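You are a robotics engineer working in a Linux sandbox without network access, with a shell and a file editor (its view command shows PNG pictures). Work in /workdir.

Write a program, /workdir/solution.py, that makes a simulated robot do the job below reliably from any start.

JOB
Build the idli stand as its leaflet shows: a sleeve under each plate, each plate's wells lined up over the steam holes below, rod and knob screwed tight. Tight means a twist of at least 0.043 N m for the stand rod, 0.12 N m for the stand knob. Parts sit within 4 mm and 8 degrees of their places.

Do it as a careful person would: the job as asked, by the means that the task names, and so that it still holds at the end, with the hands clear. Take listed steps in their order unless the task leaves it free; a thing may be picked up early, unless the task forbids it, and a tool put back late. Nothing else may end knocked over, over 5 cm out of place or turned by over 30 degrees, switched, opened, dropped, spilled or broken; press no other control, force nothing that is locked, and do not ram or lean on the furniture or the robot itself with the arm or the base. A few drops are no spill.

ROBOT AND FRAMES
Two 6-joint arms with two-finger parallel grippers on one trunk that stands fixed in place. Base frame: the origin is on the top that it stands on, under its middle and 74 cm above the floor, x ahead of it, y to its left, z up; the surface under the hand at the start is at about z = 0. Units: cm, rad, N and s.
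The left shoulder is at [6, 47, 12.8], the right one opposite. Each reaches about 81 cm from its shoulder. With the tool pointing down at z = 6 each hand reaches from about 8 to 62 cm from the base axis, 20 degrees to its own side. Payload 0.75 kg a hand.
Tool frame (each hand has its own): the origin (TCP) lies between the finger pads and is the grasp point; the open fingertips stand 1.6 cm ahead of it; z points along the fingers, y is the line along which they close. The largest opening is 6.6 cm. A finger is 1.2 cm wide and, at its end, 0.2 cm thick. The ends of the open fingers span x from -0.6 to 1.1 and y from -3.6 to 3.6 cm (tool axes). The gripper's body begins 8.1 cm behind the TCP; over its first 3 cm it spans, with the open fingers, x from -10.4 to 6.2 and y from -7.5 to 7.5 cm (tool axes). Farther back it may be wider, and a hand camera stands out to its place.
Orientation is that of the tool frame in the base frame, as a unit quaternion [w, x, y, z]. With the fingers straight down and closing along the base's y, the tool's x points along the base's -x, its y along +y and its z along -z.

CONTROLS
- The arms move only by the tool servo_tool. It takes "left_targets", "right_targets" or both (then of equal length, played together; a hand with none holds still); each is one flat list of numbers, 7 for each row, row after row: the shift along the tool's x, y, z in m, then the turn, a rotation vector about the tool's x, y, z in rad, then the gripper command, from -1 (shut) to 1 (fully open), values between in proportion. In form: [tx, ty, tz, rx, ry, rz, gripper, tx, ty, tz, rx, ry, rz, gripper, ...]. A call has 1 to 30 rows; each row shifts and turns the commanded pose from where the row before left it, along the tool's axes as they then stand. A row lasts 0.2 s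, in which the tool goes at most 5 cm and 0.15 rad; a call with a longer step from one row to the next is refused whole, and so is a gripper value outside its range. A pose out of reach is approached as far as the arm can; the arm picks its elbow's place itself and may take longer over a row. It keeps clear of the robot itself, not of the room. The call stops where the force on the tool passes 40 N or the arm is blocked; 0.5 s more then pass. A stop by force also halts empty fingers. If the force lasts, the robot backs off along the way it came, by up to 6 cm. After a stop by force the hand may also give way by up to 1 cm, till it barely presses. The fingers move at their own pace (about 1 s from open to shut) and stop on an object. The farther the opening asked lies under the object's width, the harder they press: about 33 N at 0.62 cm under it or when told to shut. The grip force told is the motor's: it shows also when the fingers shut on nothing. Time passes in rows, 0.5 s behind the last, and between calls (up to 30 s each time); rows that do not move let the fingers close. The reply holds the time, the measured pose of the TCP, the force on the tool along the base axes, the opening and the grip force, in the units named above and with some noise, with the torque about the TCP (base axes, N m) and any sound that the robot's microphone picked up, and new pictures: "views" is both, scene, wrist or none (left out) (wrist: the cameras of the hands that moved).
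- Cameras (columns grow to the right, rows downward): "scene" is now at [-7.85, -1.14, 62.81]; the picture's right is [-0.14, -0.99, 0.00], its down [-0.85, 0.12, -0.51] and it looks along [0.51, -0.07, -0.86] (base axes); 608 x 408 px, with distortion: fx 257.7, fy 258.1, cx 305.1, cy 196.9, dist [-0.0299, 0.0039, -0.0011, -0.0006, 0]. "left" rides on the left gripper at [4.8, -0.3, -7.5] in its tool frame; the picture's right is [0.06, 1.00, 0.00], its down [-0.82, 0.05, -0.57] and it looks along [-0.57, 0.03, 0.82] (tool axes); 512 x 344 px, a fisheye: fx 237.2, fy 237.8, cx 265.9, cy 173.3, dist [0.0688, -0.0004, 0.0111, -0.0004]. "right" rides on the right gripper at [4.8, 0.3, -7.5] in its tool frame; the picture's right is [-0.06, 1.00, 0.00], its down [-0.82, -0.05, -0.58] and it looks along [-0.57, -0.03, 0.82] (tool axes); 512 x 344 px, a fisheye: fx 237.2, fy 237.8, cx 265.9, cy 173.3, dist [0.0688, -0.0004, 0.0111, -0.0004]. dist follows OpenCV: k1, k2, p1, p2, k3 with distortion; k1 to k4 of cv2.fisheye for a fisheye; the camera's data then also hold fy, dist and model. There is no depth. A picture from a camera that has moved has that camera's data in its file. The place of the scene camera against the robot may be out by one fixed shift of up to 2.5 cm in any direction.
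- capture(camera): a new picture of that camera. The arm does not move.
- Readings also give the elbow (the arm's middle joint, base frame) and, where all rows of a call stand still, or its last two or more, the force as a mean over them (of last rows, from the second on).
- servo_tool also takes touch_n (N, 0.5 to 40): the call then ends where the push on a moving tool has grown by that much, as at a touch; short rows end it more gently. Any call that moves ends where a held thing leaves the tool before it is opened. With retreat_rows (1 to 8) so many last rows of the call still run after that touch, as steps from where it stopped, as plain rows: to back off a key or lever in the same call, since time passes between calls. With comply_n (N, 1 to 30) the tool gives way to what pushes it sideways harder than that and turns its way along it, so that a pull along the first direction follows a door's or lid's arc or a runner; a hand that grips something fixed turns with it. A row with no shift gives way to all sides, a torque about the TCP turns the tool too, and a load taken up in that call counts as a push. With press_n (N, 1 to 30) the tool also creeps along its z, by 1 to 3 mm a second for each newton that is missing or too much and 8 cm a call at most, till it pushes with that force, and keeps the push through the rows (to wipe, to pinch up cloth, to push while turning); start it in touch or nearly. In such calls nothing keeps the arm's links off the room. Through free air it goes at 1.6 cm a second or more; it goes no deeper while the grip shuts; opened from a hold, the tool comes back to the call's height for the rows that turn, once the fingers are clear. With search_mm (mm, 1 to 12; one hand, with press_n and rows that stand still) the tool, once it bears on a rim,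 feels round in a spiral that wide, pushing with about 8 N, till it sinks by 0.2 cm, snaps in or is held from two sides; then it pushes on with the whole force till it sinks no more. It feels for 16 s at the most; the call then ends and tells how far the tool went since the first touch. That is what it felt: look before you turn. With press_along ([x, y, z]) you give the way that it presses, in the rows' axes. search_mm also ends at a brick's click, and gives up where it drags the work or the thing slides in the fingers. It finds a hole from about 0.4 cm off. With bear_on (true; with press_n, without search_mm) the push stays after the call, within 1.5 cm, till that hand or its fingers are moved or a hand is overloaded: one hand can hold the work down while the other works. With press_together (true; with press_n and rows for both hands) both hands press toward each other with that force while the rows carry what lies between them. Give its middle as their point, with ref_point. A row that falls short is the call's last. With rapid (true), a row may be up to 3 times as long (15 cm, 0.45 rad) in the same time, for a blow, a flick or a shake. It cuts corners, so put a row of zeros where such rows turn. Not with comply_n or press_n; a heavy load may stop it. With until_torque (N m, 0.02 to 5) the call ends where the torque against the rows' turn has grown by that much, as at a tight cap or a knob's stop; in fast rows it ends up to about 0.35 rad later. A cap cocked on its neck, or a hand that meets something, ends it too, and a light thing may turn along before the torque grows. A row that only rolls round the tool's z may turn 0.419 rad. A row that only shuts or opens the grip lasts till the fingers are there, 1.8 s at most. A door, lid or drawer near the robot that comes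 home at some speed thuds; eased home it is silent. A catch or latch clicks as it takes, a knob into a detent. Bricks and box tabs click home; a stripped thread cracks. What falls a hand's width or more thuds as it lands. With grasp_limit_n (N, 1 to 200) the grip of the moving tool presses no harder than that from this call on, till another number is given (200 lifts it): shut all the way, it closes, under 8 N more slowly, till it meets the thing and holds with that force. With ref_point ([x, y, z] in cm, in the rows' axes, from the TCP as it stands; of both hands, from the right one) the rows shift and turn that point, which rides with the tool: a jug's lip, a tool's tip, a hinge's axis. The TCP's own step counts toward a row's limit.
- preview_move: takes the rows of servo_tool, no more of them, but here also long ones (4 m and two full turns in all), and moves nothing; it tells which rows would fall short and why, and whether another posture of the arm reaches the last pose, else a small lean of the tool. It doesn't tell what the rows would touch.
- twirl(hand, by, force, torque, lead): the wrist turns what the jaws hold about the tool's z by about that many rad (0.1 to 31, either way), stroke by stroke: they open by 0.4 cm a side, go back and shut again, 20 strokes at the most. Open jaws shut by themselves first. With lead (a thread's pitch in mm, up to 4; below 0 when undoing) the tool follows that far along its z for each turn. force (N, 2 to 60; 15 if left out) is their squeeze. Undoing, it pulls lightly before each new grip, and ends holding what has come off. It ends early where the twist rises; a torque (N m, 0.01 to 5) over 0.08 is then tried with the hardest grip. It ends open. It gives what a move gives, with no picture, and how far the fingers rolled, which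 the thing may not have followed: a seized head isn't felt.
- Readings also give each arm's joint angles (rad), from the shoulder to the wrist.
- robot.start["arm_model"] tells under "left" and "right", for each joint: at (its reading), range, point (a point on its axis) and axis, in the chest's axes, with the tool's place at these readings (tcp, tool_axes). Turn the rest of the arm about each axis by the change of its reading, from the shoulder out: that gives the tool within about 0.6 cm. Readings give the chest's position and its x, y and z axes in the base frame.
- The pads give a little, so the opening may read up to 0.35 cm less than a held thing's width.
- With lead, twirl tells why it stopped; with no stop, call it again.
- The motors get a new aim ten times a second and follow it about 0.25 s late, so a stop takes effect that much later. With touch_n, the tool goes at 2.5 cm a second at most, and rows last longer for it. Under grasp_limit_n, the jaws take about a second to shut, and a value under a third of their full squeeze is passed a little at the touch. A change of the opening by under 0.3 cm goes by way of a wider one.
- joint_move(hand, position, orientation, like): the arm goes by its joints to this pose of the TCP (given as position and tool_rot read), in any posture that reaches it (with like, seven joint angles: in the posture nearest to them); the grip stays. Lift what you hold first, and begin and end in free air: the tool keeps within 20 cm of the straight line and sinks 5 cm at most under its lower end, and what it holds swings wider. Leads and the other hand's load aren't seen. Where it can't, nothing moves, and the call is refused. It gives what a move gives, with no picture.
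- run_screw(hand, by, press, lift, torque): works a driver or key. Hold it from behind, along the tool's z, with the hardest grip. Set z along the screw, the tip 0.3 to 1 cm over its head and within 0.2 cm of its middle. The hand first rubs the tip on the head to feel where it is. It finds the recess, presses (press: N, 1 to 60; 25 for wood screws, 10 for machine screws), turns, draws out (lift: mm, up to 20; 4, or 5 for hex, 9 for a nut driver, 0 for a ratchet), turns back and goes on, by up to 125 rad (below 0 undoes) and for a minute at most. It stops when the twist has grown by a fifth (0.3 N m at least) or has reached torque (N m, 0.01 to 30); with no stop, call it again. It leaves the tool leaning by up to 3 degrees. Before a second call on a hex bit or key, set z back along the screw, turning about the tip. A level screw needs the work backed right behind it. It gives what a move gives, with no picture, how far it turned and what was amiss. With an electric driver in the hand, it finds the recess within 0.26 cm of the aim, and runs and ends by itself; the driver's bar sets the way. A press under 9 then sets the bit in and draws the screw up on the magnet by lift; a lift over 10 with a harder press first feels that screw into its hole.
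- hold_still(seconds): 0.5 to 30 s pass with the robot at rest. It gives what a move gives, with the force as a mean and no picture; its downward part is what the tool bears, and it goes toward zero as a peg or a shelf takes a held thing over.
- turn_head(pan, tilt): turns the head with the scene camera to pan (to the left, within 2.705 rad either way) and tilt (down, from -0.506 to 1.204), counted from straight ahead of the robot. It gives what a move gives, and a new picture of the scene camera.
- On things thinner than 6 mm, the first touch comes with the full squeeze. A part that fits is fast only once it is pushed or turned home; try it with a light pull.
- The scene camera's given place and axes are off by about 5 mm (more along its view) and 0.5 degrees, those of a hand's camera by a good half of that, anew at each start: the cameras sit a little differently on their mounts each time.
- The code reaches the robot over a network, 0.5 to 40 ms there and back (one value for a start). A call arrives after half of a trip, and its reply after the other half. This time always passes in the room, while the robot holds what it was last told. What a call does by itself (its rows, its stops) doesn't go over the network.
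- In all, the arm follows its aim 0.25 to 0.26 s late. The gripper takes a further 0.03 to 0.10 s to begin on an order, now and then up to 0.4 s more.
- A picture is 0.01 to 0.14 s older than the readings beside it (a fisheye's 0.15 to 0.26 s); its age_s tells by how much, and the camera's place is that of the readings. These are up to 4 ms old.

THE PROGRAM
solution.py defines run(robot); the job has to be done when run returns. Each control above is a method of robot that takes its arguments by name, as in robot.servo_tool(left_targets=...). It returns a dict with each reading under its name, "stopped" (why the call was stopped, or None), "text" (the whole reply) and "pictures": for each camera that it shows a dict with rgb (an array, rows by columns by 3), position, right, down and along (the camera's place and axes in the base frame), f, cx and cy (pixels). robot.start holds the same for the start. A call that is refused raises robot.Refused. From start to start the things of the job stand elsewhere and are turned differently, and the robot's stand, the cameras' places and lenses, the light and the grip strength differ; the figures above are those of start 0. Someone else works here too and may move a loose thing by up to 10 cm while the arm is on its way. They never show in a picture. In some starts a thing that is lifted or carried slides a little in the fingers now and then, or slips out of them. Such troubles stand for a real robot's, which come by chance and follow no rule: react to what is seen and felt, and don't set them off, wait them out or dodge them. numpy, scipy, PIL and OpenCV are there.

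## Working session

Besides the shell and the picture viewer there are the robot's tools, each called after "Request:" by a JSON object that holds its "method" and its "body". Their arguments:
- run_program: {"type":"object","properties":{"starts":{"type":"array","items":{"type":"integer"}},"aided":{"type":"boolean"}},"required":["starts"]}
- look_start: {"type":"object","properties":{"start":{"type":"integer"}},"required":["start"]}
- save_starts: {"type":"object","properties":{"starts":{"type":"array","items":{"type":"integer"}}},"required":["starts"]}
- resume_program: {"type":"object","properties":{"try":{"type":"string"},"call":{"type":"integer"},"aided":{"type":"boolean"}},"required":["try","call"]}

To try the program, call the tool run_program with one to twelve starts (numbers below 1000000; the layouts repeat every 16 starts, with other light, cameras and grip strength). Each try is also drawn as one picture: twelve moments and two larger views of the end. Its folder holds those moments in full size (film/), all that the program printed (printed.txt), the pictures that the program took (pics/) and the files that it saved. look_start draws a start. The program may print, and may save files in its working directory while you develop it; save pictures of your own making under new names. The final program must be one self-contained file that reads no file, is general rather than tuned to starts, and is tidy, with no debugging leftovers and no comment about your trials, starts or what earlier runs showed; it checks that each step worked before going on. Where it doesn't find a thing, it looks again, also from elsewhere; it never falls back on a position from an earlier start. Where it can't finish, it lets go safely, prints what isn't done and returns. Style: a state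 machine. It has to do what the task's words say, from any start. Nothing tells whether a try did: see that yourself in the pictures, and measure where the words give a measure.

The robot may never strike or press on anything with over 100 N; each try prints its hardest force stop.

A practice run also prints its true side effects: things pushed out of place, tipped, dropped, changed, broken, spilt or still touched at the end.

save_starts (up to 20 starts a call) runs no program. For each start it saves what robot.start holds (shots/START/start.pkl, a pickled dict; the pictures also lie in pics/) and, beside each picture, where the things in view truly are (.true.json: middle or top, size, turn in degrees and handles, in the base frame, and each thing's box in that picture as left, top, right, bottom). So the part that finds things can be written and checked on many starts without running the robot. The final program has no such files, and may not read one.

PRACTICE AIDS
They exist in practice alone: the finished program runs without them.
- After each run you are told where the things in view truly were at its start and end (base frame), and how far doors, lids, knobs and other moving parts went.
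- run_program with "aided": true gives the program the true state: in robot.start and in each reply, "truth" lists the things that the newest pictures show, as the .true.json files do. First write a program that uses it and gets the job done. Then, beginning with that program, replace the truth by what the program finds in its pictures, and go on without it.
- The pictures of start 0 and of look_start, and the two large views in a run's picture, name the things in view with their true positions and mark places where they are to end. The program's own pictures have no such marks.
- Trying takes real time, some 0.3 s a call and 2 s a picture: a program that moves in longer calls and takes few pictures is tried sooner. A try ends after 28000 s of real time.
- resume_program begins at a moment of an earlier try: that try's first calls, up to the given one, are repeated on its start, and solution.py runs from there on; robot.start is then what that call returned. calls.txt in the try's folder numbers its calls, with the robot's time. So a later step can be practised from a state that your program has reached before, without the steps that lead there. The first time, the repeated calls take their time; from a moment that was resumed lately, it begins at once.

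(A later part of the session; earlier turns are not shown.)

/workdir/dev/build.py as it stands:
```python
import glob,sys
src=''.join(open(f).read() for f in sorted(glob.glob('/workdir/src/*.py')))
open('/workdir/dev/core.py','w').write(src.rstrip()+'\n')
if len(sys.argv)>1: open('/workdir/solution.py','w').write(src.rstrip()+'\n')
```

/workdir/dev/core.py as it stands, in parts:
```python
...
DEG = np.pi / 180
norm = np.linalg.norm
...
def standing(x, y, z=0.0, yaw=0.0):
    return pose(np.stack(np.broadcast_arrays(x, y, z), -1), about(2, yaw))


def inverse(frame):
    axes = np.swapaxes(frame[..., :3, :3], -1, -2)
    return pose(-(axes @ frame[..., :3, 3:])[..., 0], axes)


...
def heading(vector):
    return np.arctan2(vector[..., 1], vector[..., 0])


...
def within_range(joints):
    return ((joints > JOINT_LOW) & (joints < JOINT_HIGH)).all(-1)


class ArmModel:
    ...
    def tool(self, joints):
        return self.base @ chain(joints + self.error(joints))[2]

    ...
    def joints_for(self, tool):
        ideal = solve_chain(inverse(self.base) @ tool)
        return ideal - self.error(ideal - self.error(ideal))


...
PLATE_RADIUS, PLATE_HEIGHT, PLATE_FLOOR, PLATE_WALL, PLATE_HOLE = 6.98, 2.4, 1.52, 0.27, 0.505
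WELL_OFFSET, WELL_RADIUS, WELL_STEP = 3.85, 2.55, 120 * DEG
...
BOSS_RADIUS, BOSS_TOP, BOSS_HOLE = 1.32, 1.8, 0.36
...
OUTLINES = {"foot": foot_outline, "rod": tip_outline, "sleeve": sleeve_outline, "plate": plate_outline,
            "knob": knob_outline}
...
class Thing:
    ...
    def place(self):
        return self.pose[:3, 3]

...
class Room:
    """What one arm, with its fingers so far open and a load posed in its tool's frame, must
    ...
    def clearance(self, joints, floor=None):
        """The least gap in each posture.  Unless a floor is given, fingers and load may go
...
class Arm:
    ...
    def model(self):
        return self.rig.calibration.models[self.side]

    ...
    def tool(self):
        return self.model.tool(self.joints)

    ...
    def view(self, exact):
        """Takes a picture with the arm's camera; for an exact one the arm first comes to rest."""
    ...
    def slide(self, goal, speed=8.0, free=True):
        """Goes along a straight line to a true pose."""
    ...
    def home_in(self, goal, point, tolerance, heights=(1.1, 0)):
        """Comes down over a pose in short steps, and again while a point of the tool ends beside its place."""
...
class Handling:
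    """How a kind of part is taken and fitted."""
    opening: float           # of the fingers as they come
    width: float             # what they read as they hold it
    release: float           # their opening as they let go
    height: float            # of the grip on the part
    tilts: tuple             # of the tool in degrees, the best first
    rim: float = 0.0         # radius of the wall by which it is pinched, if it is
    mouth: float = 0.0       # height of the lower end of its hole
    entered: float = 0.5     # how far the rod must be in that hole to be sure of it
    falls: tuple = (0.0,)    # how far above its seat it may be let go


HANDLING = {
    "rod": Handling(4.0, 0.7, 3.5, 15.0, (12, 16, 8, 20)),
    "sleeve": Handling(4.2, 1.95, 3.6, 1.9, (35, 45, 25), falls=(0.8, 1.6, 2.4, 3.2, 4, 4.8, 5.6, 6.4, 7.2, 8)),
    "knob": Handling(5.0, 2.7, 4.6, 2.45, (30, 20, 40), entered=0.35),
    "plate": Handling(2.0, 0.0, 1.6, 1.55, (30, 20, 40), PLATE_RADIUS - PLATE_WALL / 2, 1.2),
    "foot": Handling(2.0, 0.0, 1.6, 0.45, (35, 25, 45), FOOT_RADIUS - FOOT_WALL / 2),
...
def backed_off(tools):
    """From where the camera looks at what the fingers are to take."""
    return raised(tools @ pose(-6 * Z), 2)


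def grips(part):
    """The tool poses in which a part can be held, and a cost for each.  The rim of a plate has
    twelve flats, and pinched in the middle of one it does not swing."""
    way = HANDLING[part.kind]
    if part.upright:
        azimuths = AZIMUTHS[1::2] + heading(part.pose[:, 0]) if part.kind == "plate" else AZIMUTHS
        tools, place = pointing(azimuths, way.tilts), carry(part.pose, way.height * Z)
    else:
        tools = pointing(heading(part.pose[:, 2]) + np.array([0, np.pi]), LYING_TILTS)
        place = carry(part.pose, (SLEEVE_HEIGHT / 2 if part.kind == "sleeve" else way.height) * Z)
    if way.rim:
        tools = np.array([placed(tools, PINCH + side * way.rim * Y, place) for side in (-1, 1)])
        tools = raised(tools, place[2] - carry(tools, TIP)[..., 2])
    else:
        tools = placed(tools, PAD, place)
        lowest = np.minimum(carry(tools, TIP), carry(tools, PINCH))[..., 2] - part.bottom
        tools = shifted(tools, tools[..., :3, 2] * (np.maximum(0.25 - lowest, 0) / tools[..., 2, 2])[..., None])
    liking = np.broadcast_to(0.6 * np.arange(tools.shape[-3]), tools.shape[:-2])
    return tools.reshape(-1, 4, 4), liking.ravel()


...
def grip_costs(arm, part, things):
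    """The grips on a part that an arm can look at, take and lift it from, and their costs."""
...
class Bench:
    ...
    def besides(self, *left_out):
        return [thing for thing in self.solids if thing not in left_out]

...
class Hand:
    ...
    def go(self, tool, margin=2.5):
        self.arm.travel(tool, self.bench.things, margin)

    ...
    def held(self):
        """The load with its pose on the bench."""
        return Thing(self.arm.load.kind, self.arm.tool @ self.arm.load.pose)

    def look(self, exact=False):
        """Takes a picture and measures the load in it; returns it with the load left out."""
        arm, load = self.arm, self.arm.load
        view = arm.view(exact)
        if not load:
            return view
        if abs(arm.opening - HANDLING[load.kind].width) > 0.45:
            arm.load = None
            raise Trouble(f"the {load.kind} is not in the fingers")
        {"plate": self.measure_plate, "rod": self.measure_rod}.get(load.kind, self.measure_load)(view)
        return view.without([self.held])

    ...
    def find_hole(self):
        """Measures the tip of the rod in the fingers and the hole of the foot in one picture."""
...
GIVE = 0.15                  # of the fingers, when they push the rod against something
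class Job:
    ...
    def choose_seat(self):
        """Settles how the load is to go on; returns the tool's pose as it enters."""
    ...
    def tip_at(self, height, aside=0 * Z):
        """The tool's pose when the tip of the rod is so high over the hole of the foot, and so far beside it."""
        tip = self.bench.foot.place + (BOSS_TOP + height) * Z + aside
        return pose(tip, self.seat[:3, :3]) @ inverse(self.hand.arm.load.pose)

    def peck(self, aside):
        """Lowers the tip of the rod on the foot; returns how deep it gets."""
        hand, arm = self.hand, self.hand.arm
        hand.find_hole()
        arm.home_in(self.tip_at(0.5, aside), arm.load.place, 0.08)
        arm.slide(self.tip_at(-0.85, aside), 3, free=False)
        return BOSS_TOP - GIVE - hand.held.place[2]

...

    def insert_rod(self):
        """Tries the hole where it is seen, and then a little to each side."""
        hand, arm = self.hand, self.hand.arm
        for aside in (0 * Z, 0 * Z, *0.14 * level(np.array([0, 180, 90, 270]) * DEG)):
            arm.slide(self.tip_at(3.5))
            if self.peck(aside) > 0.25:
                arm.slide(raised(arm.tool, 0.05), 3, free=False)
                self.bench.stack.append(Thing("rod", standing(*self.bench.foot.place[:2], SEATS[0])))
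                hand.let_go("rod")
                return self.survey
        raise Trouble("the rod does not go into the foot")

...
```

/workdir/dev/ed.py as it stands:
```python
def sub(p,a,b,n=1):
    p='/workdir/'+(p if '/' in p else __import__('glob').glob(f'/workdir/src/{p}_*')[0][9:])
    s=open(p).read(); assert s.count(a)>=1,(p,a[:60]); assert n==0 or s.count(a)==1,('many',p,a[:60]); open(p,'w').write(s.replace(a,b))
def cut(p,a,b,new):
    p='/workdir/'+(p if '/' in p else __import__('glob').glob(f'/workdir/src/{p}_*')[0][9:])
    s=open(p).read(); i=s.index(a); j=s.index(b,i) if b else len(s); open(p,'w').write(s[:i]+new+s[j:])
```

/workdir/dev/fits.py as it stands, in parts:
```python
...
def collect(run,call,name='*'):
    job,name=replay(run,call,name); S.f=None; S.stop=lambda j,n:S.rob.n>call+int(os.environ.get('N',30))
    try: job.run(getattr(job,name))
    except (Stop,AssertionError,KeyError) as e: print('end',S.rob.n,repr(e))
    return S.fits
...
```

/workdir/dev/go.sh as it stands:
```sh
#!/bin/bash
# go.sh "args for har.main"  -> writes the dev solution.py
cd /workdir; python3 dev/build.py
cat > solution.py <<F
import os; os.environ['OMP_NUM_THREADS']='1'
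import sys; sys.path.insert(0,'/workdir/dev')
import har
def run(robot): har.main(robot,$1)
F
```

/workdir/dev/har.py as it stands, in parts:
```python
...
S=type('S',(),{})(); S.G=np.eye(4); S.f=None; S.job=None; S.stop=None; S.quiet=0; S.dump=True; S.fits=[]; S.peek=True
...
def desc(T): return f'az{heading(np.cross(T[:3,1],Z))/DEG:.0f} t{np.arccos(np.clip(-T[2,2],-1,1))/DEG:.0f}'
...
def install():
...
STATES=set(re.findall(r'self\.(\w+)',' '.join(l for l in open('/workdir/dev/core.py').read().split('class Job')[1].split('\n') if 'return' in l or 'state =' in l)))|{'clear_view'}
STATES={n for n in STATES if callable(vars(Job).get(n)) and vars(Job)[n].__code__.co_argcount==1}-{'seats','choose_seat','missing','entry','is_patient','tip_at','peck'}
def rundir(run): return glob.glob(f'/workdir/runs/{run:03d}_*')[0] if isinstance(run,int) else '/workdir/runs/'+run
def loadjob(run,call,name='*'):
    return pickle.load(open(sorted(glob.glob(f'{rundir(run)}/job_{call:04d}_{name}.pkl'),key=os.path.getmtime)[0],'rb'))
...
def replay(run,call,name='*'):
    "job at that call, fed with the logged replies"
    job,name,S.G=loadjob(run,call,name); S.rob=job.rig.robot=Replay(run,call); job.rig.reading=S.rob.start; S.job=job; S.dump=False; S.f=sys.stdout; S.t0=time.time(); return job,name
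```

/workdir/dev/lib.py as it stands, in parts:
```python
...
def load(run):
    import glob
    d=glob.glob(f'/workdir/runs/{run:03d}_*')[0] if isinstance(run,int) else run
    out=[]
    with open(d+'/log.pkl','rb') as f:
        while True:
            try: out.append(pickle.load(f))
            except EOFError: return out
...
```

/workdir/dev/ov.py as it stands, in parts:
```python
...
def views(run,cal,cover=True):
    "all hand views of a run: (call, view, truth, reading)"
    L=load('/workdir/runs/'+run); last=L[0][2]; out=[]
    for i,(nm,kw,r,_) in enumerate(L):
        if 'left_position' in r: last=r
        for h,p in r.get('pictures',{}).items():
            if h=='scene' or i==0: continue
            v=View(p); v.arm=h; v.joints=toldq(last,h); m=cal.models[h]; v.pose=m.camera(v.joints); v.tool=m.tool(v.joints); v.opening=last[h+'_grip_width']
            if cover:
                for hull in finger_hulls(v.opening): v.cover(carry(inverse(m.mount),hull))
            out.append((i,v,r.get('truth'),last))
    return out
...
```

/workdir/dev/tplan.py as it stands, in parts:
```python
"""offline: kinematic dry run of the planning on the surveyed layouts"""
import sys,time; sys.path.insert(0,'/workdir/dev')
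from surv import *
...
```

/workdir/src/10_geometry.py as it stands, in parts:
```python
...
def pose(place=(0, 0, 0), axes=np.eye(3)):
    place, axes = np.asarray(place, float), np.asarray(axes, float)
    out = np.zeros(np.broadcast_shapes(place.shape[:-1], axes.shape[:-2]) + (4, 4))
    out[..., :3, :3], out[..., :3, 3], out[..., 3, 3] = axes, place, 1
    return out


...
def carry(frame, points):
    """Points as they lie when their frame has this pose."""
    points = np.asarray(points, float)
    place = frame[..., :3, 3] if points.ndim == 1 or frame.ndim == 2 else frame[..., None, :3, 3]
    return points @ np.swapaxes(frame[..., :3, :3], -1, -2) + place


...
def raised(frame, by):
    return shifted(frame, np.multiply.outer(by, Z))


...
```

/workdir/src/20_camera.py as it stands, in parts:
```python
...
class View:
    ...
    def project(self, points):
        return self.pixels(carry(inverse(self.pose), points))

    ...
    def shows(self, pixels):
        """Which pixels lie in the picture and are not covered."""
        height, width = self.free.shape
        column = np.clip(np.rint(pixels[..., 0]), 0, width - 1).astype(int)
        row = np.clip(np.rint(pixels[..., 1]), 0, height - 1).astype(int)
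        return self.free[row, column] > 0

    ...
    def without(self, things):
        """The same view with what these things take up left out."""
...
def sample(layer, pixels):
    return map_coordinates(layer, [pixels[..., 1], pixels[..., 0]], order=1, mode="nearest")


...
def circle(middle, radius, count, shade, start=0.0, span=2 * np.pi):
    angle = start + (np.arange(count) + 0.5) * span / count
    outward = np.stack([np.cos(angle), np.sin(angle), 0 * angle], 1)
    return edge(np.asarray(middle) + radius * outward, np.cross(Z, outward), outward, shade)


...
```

```bash
cd /workdir && cat > /tmp/e1.py <<'E'
import sys; sys.path.insert(0,'/workdir/dev')
from ed import *
sub('65','Handling(4.0, 0.7, 3.5, 15.0, (12, 16, 8, 20))','Handling(4.0, 0.7, 3.5, (14, 13.7, 13.2, 13, 11), (12, 16, 20, 24, 29))')
sub('65','    height: float            # of the grip on the part\n','    height: object           # of the grip on the part, or one for each tilt\n')
sub('65','carry(part.pose, way.height * Z)\n    else','carry(part.pose, np.multiply.outer(way.height, Z))\n    else')
cut('80','    def peck(self, aside):','    def insert_rod','''    def off_hole(self):
        """The tool's pose from which its camera shows the hole of the foot beside the tip of the rod."""
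        across = self.tip_at(0)[:3, 1]
        return self.tip_at(3.2, 1.5 * across + 2 * np.cross(Z, across))

    def peck(self, aside):
        """Lowers the tip of the rod on the foot; returns how deep it gets."""
        hand, arm = self.hand, self.hand.arm
        hand.find_hole()
        arm.home_in(self.tip_at(0.5, aside), arm.load.place, 0.08, (2.2, 1, 0))
        arm.slide(self.tip_at(-0.85, aside), 3, free=False)
        return BOSS_TOP - GIVE - hand.held.place[2]

    def bring_rod(self):
        """Holds the rod over the foot and feels, beside the hole, how far down its tip reaches."""
        arm = self.hand.arm
        self.choose_seat()
        self.hand.go(self.off_hole())
        arm.load.pose = arm.load.pose @ pose(self.peck(0.7 * arm.tool[:3, 1]) * Z)
        return self.insert_rod

''')
sub('80','''            arm.slide(self.tip_at(3.5))
''','''            arm.slide(raised(arm.tool, 2))
            arm.slide(self.off_hole())
''')
sub('dev/har.py',"'tip_at','peck'}","'tip_at','peck','off_hole'}")
E
python3 /tmp/e1.py; grep -n "def carry" -A8 src/10_geometry.py; grep -n "def shifted" -A8 src/10_geometry.py; python3 dev/build.py; OMP_NUM_THREADS=1 python3 dev/tplan.py q 3 5 6 13 &  OMP_NUM_THREADS=1 python3 dev/tplan.py q 1 2 7 15; wait
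```

```text
71:def carry(frame, points):
72-    """Points as they lie when their frame has this pose."""
73-    points = np.asarray(points, float)
74-    place = frame[..., :3, 3] if points.ndim == 1 or frame.ndim == 2 else frame[..., None, :3, 3]
75-    return points @ np.swapaxes(frame[..., :3, :3], -1, -2) + place
76-
77-
78-def shifted(frame, by):
79-    return pose(by) @ frame
78:def shifted(frame, by):
79-    return pose(by) @ frame
80-
81-
82-def raised(frame, by):
83-    return shifted(frame, np.multiply.outer(by, Z))
84-
85-
86-def nudge(step):
   rod az60 t12 az73 t12
L1 13 shift3.3 rR sL8 pL sR5 pR sL2 pL sR pL sL pR sR pR kR 8s
   rod az45 t24 az90 t24
L3 14 shift2.5 rR sL8 pR sR5 pL sL2 pL sR pR sR pR sR pL kR 12s
   rod az-45 t16 az-62 t16
L2 14 shift4.0 rL sR pL sR5 pR sL2 pL sL pR sR pL sR pR kR 8s
   rod az45 t24 az61 t24
L5 14 shift0.0 rR sR8 pL sR5 pR sR2 pL sR pL sL pR sR pR kR 8s
   rod az-45 t16 az-60 t16
L7 14 shift4.0 rL sR8 pL sL5 pR sL2 pL sR pL sL pR sL pR kR 10s
   rod az45 t24 az70 t24
L6 14 shift0.0 rR sR8 pL sR5 pR sL2 pL sL pR sR pL sL pR kR 9s
   rod az45 t20 az65 t20
L15 14 shift0.0 rR sR8 pL sL5 pR sL2 pR sL pL sL pL sR pR kR 9s
   rod az60 t20 az109 t20
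L13 14 shift0.0 rR sR8 pL sR5 pR sR2 pL sL pL sR pR sL pR kR 11s
```

```bash
cd /workdir && dev/go.sh "" && cat solution.py
```

```text
import os; os.environ['OMP_NUM_THREADS']='1'
import sys; sys.path.insert(0,'/workdir/dev')
import har
def run(robot): har.main(robot,)
```

Request:
{"method": "run_program", "body": {"starts": [33]}}

```text
start 33: the program ran to its end; ended at 613 s after 414 calls; force stops 0; side effects: none; picture: runs/034_start33/film.png
truly, at the start (base frame, cm): idli stand foot middle [23.2, -12.5, 0.9], turned -90.0 degrees; spacer sleeve middle [35.2, -2.1, 2.4], turned -52.0 degrees; idli plate middle [21.5, 9.5, 1.2], turned -168.0 degrees; spacer sleeve middle [2.9, -15.3, 1.4], turned -32.0 degrees; idli plate middle [30.2, -37.3, 1.2], turned -44.0 degrees; spacer sleeve middle [13.3, -31.7, 1.4], turned -170.0 degrees; idli plate middle [16.0, 30.8, 1.2], turned -154.0 degrees; spacer sleeve middle [45.0, -2.6, 1.0], turned 94.0 degrees; idli plate middle [24.3, -59.6, 1.2], turned 114.0 degrees; spacer sleeve middle [24.7, -2.5, 1.4], turned -126.0 degrees; idli plate middle [41.0, 27.9, 1.2], turned 155.0 degrees; spacer sleeve middle [35.1, -22.6, 1.4], turned 64.0 degrees; idli plate middle [52.6, -46.1, 1.2], turned 55.0 degrees; stand rod middle [38.8, -3.0, 11.6], turned -88.0 degrees; stand knob middle [5.7, -20.7, 1.6], turned -127.0 degrees; sleeve holder middle [39.3, -10.0, 2.0], turned -88.0 degrees
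truly, at the end (base frame, cm): idli stand foot middle [22.5, -9.9, 0.9], turned -90.0 degrees; idli plate middle [22.6, -9.9, 4.6], turned -120.0 degrees; idli plate middle [22.6, -9.9, 7.7], turned -62.0 degrees; idli plate middle [16.0, 30.8, 1.2], turned -154.0 degrees; spacer sleeve middle [45.0, -2.6, 1.0], turned 94.0 degrees; idli plate middle [24.3, -59.6, 1.2], turned 114.0 degrees; spacer sleeve middle [24.7, -2.5, 1.4], turned -126.0 degrees; idli plate middle [22.4, -10.0, 10.8], turned -120.0 degrees; idli plate middle [22.6, -10.0, 13.9], turned 180.0 degrees; stand rod middle [22.5, -9.9, 11.2], turned -60.0 degrees; stand knob middle [5.7, -20.7, 1.6], turned -127.0 degrees
pick: the sleeve is not where it was
SOUND 147 thud
SOUND 317 thud
aim: the right arm stopped: stopped in row 1 (right hand): the held thing left the tool; the commanded pose is now the measured one
pick: the plate is not where it was
plan: no sleeve can be taken and fitted
plan: no sleeve can be taken and fitted
plan: no sleeve can be taken and fitted
plan: no sleeve can be taken and fitted
plan: no sleeve can be taken and fitted
plan: no sleeve can be taken and fitted
plan: no sleeve can be taken and fitted
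plan: no sleeve can be taken and fitted
plan: no sleeve can be taken and fitted
Not done: fit the sleeve, fit the plate, fit the sleeve, fit the plate, fit the knob, tighten the knob
calls 414 real 1292 stack 9 troubles Counter({9: 9, 1: 1, 7: 1, 8: 1})
```

```bash
cd /workdir; grep -n -E "==|TROUBLE|loose|peck|seat" runs/034_start33/trace.txt | cut -c1-150 | awk 'NR<60'; echo ...; grep -n -B12 -A6 -E "left the tool" runs/034_start33/trace.txt | cut -c1-170
```

```text
2:   0 == clear_view n=0 left t=0 real=0
3:   2 == map_table n=0 left t=5 real=6
5:   4 == calibrate n=0 left t=6 real=13
18:  32 == survey n=0 left t=75 real=122
19:  34   loose pppppprksssss foot [ 22.93 -12.3 ] 
20:  34 == choose n=0 left t=76 real=127
21:  34 == plan n=0 left t=76 real=127
23:  34 == pick n=0 right t=76 real=128
35:  47 == choose n=0 right t=95 real=160
36:  47 == bring_rod n=0 right t=95 real=160
37:  47     seat az88 t9 fall 0.0
47:  53     peck [-0.7   0.03 -0.  ] depth -0.17 foot [ 22.82 -12.33   0.  ]
48:  53 == insert_rod n=0 right t=103 real=175
60:  60     peck [0. 0. 0.] depth 0.61 foot [ 22.84 -12.29   0.  ]
64:  63 == survey n=1 right t=114 real=197
65:  65   loose ppppppksssssS foot [ 22.84 -12.29] 
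66:  65 == choose n=1 right t=118 real=204
67:  65 == hold_foot n=1 right t=118 real=204
78:  74 == screw_rod n=1 right t=131 real=224
101: 109 == check_rod n=1 right t=216 real=401
106: 114 == survey n=1 right t=221 real=411
107: 117   loose ppppppksssssS foot [22.15 -9.69] 
108: 117 == choose n=1 right t=228 real=423
109: 117 == plan n=1 right t=228 real=423
111: 117 == pick n=1 left t=228 real=423
112: 119 TROUBLE the sleeve is not where it was
113: 119 == recover n=1 left t=234 real=429
114: 120 == survey n=1 left t=234 real=431
115: 123   loose ppppppksssssS foot [22.15 -9.69] 
116: 123 == choose n=1 left t=239 real=440
117: 123 == plan n=1 left t=239 real=440
119: 123 == pick n=1 left t=239 real=440
128: 132 == choose n=1 left t=251 real=461
129: 132 == aim n=1 left t=251 real=461
130: 132     seat az-75 t35 fall 8.0
139: 137 == thread n=1 left t=258 real=477
147: 143 == lower n=1 left t=263 real=488
151: 146 == release n=1 left t=267 real=499
154: 148 == check n=2 left t=270 real=503
155: 150     seek find_seated q0.68 s1.00 d[ 0.02 -0.04 -0.  ] r[ 0. -0.  0.]
156: 150 == survey n=2 left t=272 real=507
157: 152   loose ppppppkssssS foot [22.28 -9.57] 
158: 152 == choose n=2 left t=276 real=515
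159: 152 == plan n=2 left t=276 real=515
161: 152 == pick n=2 left t=276 real=515
172: 161 == choose n=2 left t=288 real=537
173: 161 == aim n=2 left t=288 real=537
174: 161     seat az-45 t30 fall 0.0
188: 168 == thread n=2 left t=298 real=561
196: 175 == lower n=2 left t=304 real=573
201: 179 == release n=2 left t=310 real=587
204: 181 == check n=3 left t=313 real=590
206: 183 == survey n=3 left t=315 real=594
207: 185   loose pppppkssssS foot [22.28 -9.64] 
208: 185 == choose n=3 left t=318 real=602
209: 185 == plan n=3 left t=318 real=602
211: 185 == pick n=3 right t=318 real=603
220: 194 == choose n=3 right t=331 real=627
221: 194 == aim n=3 right t=331 real=627
...
383- 307 == pick n=7 right t=478 real=951
384- 309     inspect sleeve [ 12.7  -31.34   1.3 ] 
385- 310     slide r z 5.2 miss [ 0.07 -0.06  0.25] [-0.1 -0.6  0.5] F [0.8, -0.2, 2.1]
386- 311     inspect sleeve [ 12.73 -31.34   1.28] 
387- 312     slide r z 3.3 miss [0.04 0.05 0.04] [ 0.1 -0.4  0.4] F [1.2, 0.3, 1.8]
388- 313     slide r z 2.2 miss [-0.04 -0.01  0.1 ] [-0.2 -0.1  0.1] F [0.7, 1.5, 1.0]
389- 315     slide r z 9.3 miss [-0.08 -0.15 -0.1 ] [-0.3  0.1 -0.1] F [-0.3, -0.6, -4.0]
390- 316     seek measure_load q0.77 s0.69 d[-0.05 -0.02 -0.11] r[ 0.1  0.6 -0.1]
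391- 316     held sleeve [ 12.65 -31.48   8.29] tilt 0.3 yaw 29.9 w 2.04 
392- 316 == choose n=7 right t=493 real=975
393- 316 == aim n=7 right t=493 real=975
394- 316     seat az90 t35 fall 0.8
395: 318 TROUBLE the right arm stopped: stopped in row 1 (right hand): the held thing left the tool; the commanded pose is now the measured one
396- 318 == recover n=7 right t=496 real=983
397- 319 == survey n=7 right t=496 real=984
398- 322   loose pppksSS foot [22.25 -9.75] 
399- 322 == choose n=7 right t=502 real=996
400- 322 == plan n=7 right t=502 real=996
401- 322    right sleeve [ 28.54 -32.17   1.13] az57 t25
```

View /workdir/runs/034_start33/film.png

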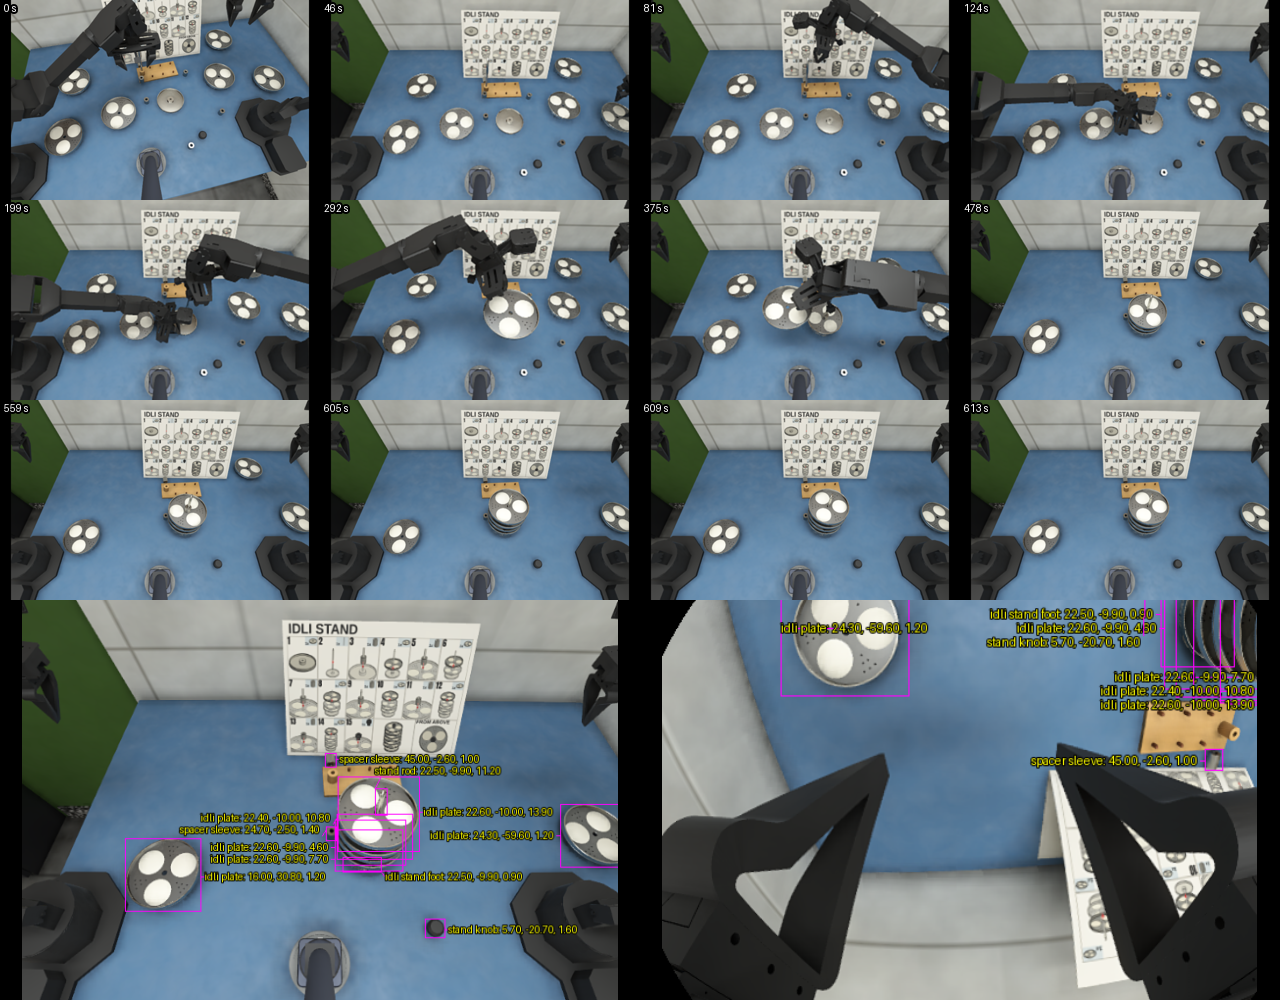

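```bash
cd /workdir && sed -n 109,112p runs/034_start33/trace.txt; sed -n '401,470p' runs/034_start33/trace.txt | cut -c1-140 | grep -v "slide"; ls runs/034_start33/*.pkl | tail -32 | head -8; cat dev/rp.py dev/fits.py; grep -n "def " dev/ov.py
```

```text
 117 == plan n=1 right t=228 real=423
 117    left sleeve [24.38 -2.31  1.4 ] az-105 t35
 117 == pick n=1 left t=228 real=423
 119 TROUBLE the sleeve is not where it was
 322    right sleeve [ 28.54 -32.17   1.13] az57 t25
 322 == pick n=7 right t=502 real=996
 324     inspect sleeve [ 28.22 -32.06   1.1 ] 
 326     inspect sleeve [ 28.37 -32.11   1.11] 
 331     seek measure_load q0.86 s0.53 d[-0.09 -0.    0.13] r[ 0.1 -0.5 -0.1]
 331     held sleeve [ 28.08 -32.09   8.04] tilt 89.9 yaw 127.7 w 1.93 
 331 == choose n=7 right t=513 real=1020
 331 == aim n=7 right t=513 real=1020
 331     seat az135 t65 fall 1.6
 334     seek measure_load q0.56 s0.50 d[ 0.17 -0.01 -0.17] r[ 0.1  0.4 -0. ]
 334     held sleeve [ 16.5  -11.87  24.58] tilt 0.6 yaw 164.9 w 1.93 
 334     seek <genexpr> q0.63 s0.95 d[-0.19  0.04  0.19] r[ 0.  -0.1  0. ]
 337     seek measure_load q0.66 s0.55 d[ 0.15 -0.01 -0.17] r[ 0.1  0.9 -0.2]
 337     held sleeve [24.68 -6.07 24.1 ] tilt 1.1 yaw 164.7 w 1.93 
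 337     seek <genexpr> q0.79 s0.95 d[-0.06 -0.01  0.21] r[ 0.1 -0.  -0. ]
 337     intersect [22.06 -9.72 21.89] miss 0.00 moved [-0.19  0.03  0.19] 
 337     pinpoint the top of the rod [22.06 -9.72 21.89] 
 337 == thread n=7 right t=522 real=1040
 342     seek measure_load q0.76 s0.53 d[-0.24  0.01  0.09] r[-0.   0.6  0. ]
 342     held sleeve [21.94 -9.55 23.96] tilt 0.5 yaw 165.1 w 1.93 
 346     seek measure_load q0.90 s0.53 d[-0.1   0.    0.27] r[-0.1  0.4  0.1]
 346     held sleeve [21.87 -9.54 23.87] tilt 0.4 yaw 165.2 w 1.93 
 350     seek measure_load q0.71 s0.53 d[-0.04  0.    0.08] r[ 0.   0.1 -0. ]
 350     held sleeve [21.98 -9.65 23.84] tilt 0.1 yaw 164.8 w 1.93 
 352     seek measure_load q0.86 s0.53 d[ 0.02  0.   -0.01] r[-0.1 -0.9  0.2]
 352     held sleeve [21.98 -9.71 22.5 ] tilt 0.9 yaw 164.8 w 1.93 
 352 == lower n=7 right t=534 real=1074
 355 == release n=7 right t=539 real=1096
 357     let go
 357 == check n=8 right t=541 real=1100
 359     seek find_seated q0.46 s1.00 d[ 0.1  -0.06 -0.07] r[-0.  0. -0.]
 359 == survey n=8 right t=544 real=1106
 361   loose pppksS foot [22.06 -9.72] 
 361 == choose n=8 right t=548 real=1116
 361 == plan n=8 right t=548 real=1116
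 361    left plate [15.81 30.99  1.18] az-139 t30
 361 == pick n=8 left t=548 real=1116
 363     seek inspect q0.34 s0.91 d[-0.17 -0.01 -0.1 ] r[-0.   0.  -0.5]
 363 TROUBLE the plate is not where it was
 363 == recover n=8 left t=554 real=1125
 364 == survey n=8 left t=554 real=1126
 366   loose pppksS foot [22.06 -9.72] 
 366 == choose n=8 left t=559 real=1134
 366 == plan n=8 left t=559 real=1134
 366    right plate [ 52.05 -45.91   1.22] az-51 t30
 366 == pick n=8 right t=559 real=1134
 368     seek inspect q0.96 s0.92 d[ 0.14 -0.05 -0.09] r[ 0.1 -0.1  0.2]
 368     inspect plate [ 52.2  -45.9    1.13] 
 370     seek inspect q0.96 s0.78 d[-0.05  0.02  0.1 ] r[ 0.1  0.1 -0. ]
 370     inspect plate [ 52.15 -45.91   1.24] 
runs/034_start33/job_0400_choose.pkl
runs/034_start33/job_0400_plan.pkl
runs/034_start33/job_0400_recover.pkl
runs/034_start33/job_0401_survey.pkl
runs/034_start33/job_0402_choose.pkl
runs/034_start33/job_0402_plan.pkl
runs/034_start33/job_0402_recover.pkl
runs/034_start33/job_0403_survey.pkl
"rp.py RUN call:state ... : replay single states with the present code"
import sys; sys.path.insert(0,'/workdir/dev')
from har import *
install()
for a in sys.argv[2:]:
    c,n=a.split(':'); job,name=replay(int(sys.argv[1]),int(c),n); t=time.time()
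    try: getattr(job,name)()
    except (Stop,AssertionError,Trouble,KeyError) as e: print('   end',S.rob.n,repr(e))
    print('   cpu %.1f'%(time.time()-t))
"fits.py RUN CALL STATE who [first] : replay and draw the fits"
import sys; sys.path.insert(0,'/workdir/dev')
from har import *
from ov import tile,sheet,opts
def collect(run,call,name='*'):
    job,name=replay(run,call,name); S.f=None; S.stop=lambda j,n:S.rob.n>call+int(os.environ.get('N',30))
    try: job.run(getattr(job,name))
    except (Stop,AssertionError,KeyError) as e: print('end',S.rob.n,repr(e))
    return S.fits
if __name__=='__main__':
    install(); F=collect(int(sys.argv[1]),int(sys.argv[2]),sys.argv[3]); ims=[]
    for n,who,r,shape in F:
        if who in sys.argv[4].split(','):
            o=shape(inverse(r.local)[:3,3]); P=carry(r.pose,o[:,:3]); px=r.view.project(P); half=max(30,.62*np.ptp(px,axis=0).max())
            ims.append(tile(r.view,(P.max(0)+P.min(0))/2,opts(r,shape),half,270,f'{n} {who} {r.quality:.2f}'))
    k=int(sys.argv[5]) if len(sys.argv)>5 else 0; print(len(ims)); sheet(ims[k:k+18],6)
4:def toldq(r,h): return solve_chain(pose(r[h+'_position']-SHOULDER[h],qR(r[h+'_tool_rot'])))
5:def views(run,cal,cover=True):
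17:def calof(name): return pickle.load(open('/workdir/dev/state_'+name+'.pkl','rb'))[0]
19:def gaugeof(cal,T): f=Fake(); f.calibration=cal; return gauge(f,T)
20:def tile(v,centre,pts=(),half=60,size=400,label=''):
31:def sheet(ims,cols,f='/workdir/pics/m.png'):
35:def ring(c,r,n=24): return circle(np.array(c,float),r,n,0)[:,:3]
36:def opts(m,shape):
```

```bash
cd /workdir && sed -n 20,40p dev/ov.py; cat > /tmp/a.py <<'E'
import os; os.environ['OMP_NUM_THREADS']='1'
import sys; sys.path.insert(0,'/workdir/dev')
from har import *
from ov import *
ims=[]
for call,name in((117,'pick'),(361,'pick')):
    job,_=replay(34,call,name); h=job.hand; p=job.part; h.arm.span=HANDLING[p.kind].opening; h.go(backed_off(job.grip)); v=h.look(False)
    print(v.project(p.middle), h.arm.rig.reading['time_s'], S.rob.L[S.rob.n][2]['pictures'][h.arm.side].get('age_s'))
    im=v.rgb.astype(np.uint8)[...,::-1].copy()
    for q in v.project(carry(p.pose,OUTLINES[p.kind](carry(inverse(p.pose),v.eye))[:,:3])): cv2.circle(im,(int(q[0]),int(q[1])),0,(0,0,255),-1)
    c=v.without(job.bench.besides(p,job.bench.holder)); im2=(np.dstack([v.grey*255,v.grey*255,c.free*128])).astype(np.uint8)
    ims.append(np.hstack([im,im2]))
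cv2.imwrite('/workdir/pics/m.png',np.vstack(ims))
E
python3 /tmp/a.py
```

```text
def tile(v,centre,pts=(),half=60,size=400,label=''):
    "zoomed crop round a 3-D point with projected points, turned upright"
    c=v.project(np.array(centre,float)); s=size/(2*half); sg=-1 if v.fisheye else 1
    M=np.array([[sg*s,0,size/2-sg*s*c[0]],[0,sg*s,size/2-sg*s*c[1]]])
    im=cv2.warpAffine(v.rgb.astype(np.uint8)[...,::-1].copy(),M,(size,size),flags=cv2.INTER_CUBIC)
    for k,P in enumerate(pts):
        if len(P)==0: continue
        P=np.asarray(P); px=v.project(P) if P.shape[1]==3 else P
        for p in px@M[:,:2].T+M[:,2]:
            if np.isfinite(p).all(): cv2.circle(im,(int(p[0]*8),int(p[1]*8)),8,[(0,0,255),(0,255,0),(0,255,255),(255,0,255),(255,255,0)][k%5],-1,cv2.LINE_AA,3)
    cv2.putText(im,str(label),(4,14),0,.45,(0,255,255),1); return im
def sheet(ims,cols,f='/workdir/pics/m.png'):
    ims=list(ims)
    while len(ims)%cols: ims.append(ims[0]*0)
    cv2.imwrite(f,np.vstack([np.hstack(ims[i:i+cols]) for i in range(0,len(ims),cols)]))
def ring(c,r,n=24): return circle(np.array(c,float),r,n,0)[:,:3]
def opts(m,shape):
    o=shape(inverse(m.local)[:3,3]); f,n,w,sh=find_edges(m.view,o,m.local,1.5); px=m.view.pixels(carry(m.local,o[:,:3]))
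    ok=(w>.5)&(abs(((px-f)*n).sum(1))<.8)
    return [px[~ok&sh],px[ok]]
[276.65  75.76] 233.7 0.241
[177.92  69.35] 554.4 0.243
```

View /workdir/pics/m.png

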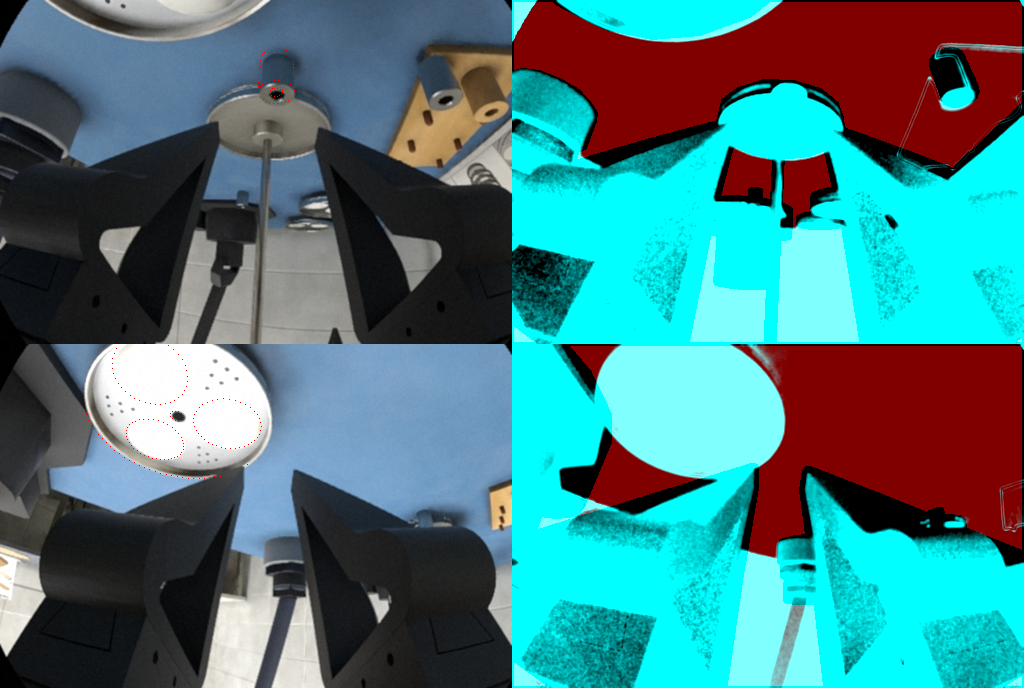

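```bash
cd /workdir && cat > /tmp/a.py <<'E'
import os; os.environ['OMP_NUM_THREADS']='1'
import sys; sys.path.insert(0,'/workdir/dev')
from har import *
from ov import *
from fits import collect
install()
job,_=replay(34,361,'pick'); S.f=None; h=job.hand; p=job.part; h.arm.span=HANDLING[p.kind].opening; h.go(backed_off(job.grip)); v=h.look(False)
print(v.rgb[40:100:6,130:250:10].min(-1).astype(int))
S.fits.clear(); F=[f for f in collect(34,366,'pick') if f[1] in('inspect','measure_plate') and f[2].quality>.8]
acc=0;n=0
for _,who,r,sh in F[:2]:
    g=np.arange(-7,7,.02); P=np.stack(np.broadcast_arrays(g[:,None],g[None],PLATE_FLOOR),-1)
    for k in range(3):
        px=r.view.project(carry(r.pose@standing(0,0,0,k*WELL_STEP),P)); s=r.view.shows(px); acc=acc+sample(r.view.rgb[...,1],px)*s; n=n+s
im=acc/np.maximum(n,1)
from scipy.ndimage import label,center_of_mass,grey_closing
d=grey_closing(im,(45,45))-im; L,k=label(d>.5*np.percentile(d,99.7))
for i in range(1,k+1):
    c=np.array(center_of_mass(d,L,i))*.02-7; a=(L==i).sum()*.0004
    if norm(c)<6.2 and a>.02 and 0<heading(c)<WELL_STEP: print('r %.2f ang %.1f rad %.2f'%(norm(c),heading(c)/DEG-60,(a/np.pi)**.5))
job,_=loadjob(34,400,'plan')[:2]; job,_=replay(34,400,'plan'); b=job.bench
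print(b.holder.place,b.leaflet.place,heading(b.leaflet.pose[:,1])/DEG)
for p in b.loose:
    if p.kind=='sleeve':
        print(p.middle,heading(p.pose[:,2])/DEG,p.upright)
        for h in job.hands:
            tl,c=grip_costs(h.arm,p,b.things); print(h.arm.side,[desc(t) for t in tl])
            if not p.upright:
                tools,_=grips(p); room=Room(h.arm,[t for t in b.things if t is not p],4.2)
                for t in tools:
                    st=np.array([t,raised(t,3),raised(t,7),backed_off(t)]); q=h.arm.model.joints_for(st)
                    print('   ',t[:3,2],within_range(q)*1,room.clearance(np.nan_to_num(q)))
E
python3 /tmp/a.py
```

```text
[[255 255 255 255 255 255 254 255 255 212 253 255]
 [255 255 255 254 254 254 255 255 255 255 254 253]
 [255 253 255 255 253 252 252 254 254 252 253 255]
 [255 254 255 255 254 255 255 254 252 254 252 255]
 [244 252 253 255 255 253 255 255 252 253 254 253]
 [251 255 254 253 255  38 253 254 252 255 254 253]
 [247 252 255 252 255  65 255 255 253 255 255 255]
 [250 253 255 255 253 255 255 255 252 254 253 255]
 [254 253 254 255 255 254 255 255 255 254 255 254]
 [255 254 254 255 253 252 252 251 255 255 254 255]]
end 398 Stop()
r 3.60 ang -0.1 rad 0.12
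r 4.60 ang 5.0 rad 0.12
r 5.60 ang 9.0 rad 0.12
r 4.60 ang -5.1 rad 0.12
r 5.60 ang -0.0 rad 0.12
r 5.60 ang -9.0 rad 0.12
[38.81 -9.81 -0.02] [ 46.33 -12.61   0.02] 88.9174079514245
[24.39 -2.35  1.39] 177.78515413790208 True
left []
right []
[44.39 -2.46  1.09] 120.85538270933552 False
left []
    [ 0.22 -0.36 -0.91] [0 0 0 0] [-0.6   1.41  3.36  4.15]
    [ 0.13 -0.22 -0.97] [0 0 0 0] [-0.6   1.39  3.34  4.45]
    [ 0.29 -0.49 -0.82] [1 1 1 1] [-0.89  1.26  3.38  3.7 ]
    [ 0.  0. -1.] [0 0 0 0] [7.25 7.25 7.25 7.25]
    [-0.29  0.49 -0.82] [0 0 0 0] [7.25 7.25 7.25 7.25]
    [-0.36  0.61 -0.71] [0 0 0 0] [7.25 7.25 7.25 7.25]
    [-0.22  0.36 -0.91] [0 0 0 0] [7.25 7.25 7.25 7.25]
    [-0.13  0.22 -0.97] [0 0 0 0] [7.25 7.25 7.25 7.25]
    [-0.29  0.49 -0.82] [0 0 0 0] [7.25 7.25 7.25 7.25]
    [ 0.  0. -1.] [0 0 0 0] [7.25 7.25 7.25 7.25]
    [ 0.29 -0.49 -0.82] [1 1 1 1] [-0.81  1.27  3.52  3.64]
    [ 0.36 -0.61 -0.71] [1 1 1 1] [-1.04  0.97  3.53  3.21]
right []
    [ 0.22 -0.36 -0.91] [0 0 0 0] [18.84 18.84 18.84 18.84]
    [ 0.13 -0.22 -0.97] [0 0 0 0] [18.84 18.84 18.84 18.84]
    [ 0.29 -0.49 -0.82] [0 0 0 0] [18.84 18.84 18.84 18.84]
    [ 0.  0. -1.] [1 1 0 0] [-0.6   1.35 18.84 18.84]
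    [-0.29  0.49 -0.82] [1 1 1 1] [-2.5  -2.06 -0.1  -1.73]
    [-0.36  0.61 -0.71] [1 1 1 1] [-2.9  -2.2  -1.33 -2.26]
    [-0.22  0.36 -0.91] [1 1 1 1] [-3.2  -2.23 -0.28 -1.23]
    [-0.13  0.22 -0.97] [1 1 1 1] [-1.84 -0.38  1.58  1.25]
    [-0.29  0.49 -0.82] [1 1 1 1] [-3.2  -3.2  -2.05 -3.2 ]
    [ 0.  0. -1.] [1 1 0 0] [-0.6   1.4  18.84 18.84]
    [ 0.29 -0.49 -0.82] [0 0 0 0] [18.84 18.84 18.84 18.84]
    [ 0.36 -0.61 -0.71] [0 0 0 0] [18.84 18.84 18.84 18.84]
```

```bash
cd /workdir
cp -r src /tmp/src_034; sed -n 1,125p src/10_geometry.py | grep -v '^$' | grep -E "^(def|import|from|[A-Z])|\"\"\"" | cut -c1-130
```

```text
"""Builds the idli stand: foot, rod, six times a sleeve and a plate, then the knob.
The readings of the arms are off by several degrees, so the program first fits a model of both
Lengths are in cm and angles in rad; a pose is a 4 x 4 matrix.
"""
import contextlib
import copy
import itertools
from collections import Counter
from dataclasses import dataclass
import cv2
import numpy as np
from scipy.ndimage import map_coordinates
from scipy.optimize import least_squares
from scipy.sparse.csgraph import dijkstra
from scipy.spatial.distance import cdist
from scipy.spatial.transform import Rotation
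from scipy.stats import qmc
    """A step did not go as planned."""
X, Y, Z = np.eye(3)
DEG = np.pi / 180
def turn(vector):
def turn_of(matrix):
def about(axis, angle):
    """Rotation matrices about the axis numbered 0, 1 or 2."""
def pose(place=(0, 0, 0), axes=np.eye(3)):
def standing(x, y, z=0.0, yaw=0.0):
def inverse(frame):
def carry(frame, points):
    """Points as they lie when their frame has this pose."""
def shifted(frame, by):
def raised(frame, by):
def nudge(step):
    """The pose that belongs to six numbers: a rotation vector and a shift."""
def nudge_of(frame):
def unit(vectors):
def wrap(angle, period=2 * np.pi):
def heading(vector):
def level(angle):
def angle_between(a, b):
def swing(start, end):
    """The shortest rotation that takes one direction to another."""
def apart(a, b):
    """Distance on the table."""
```

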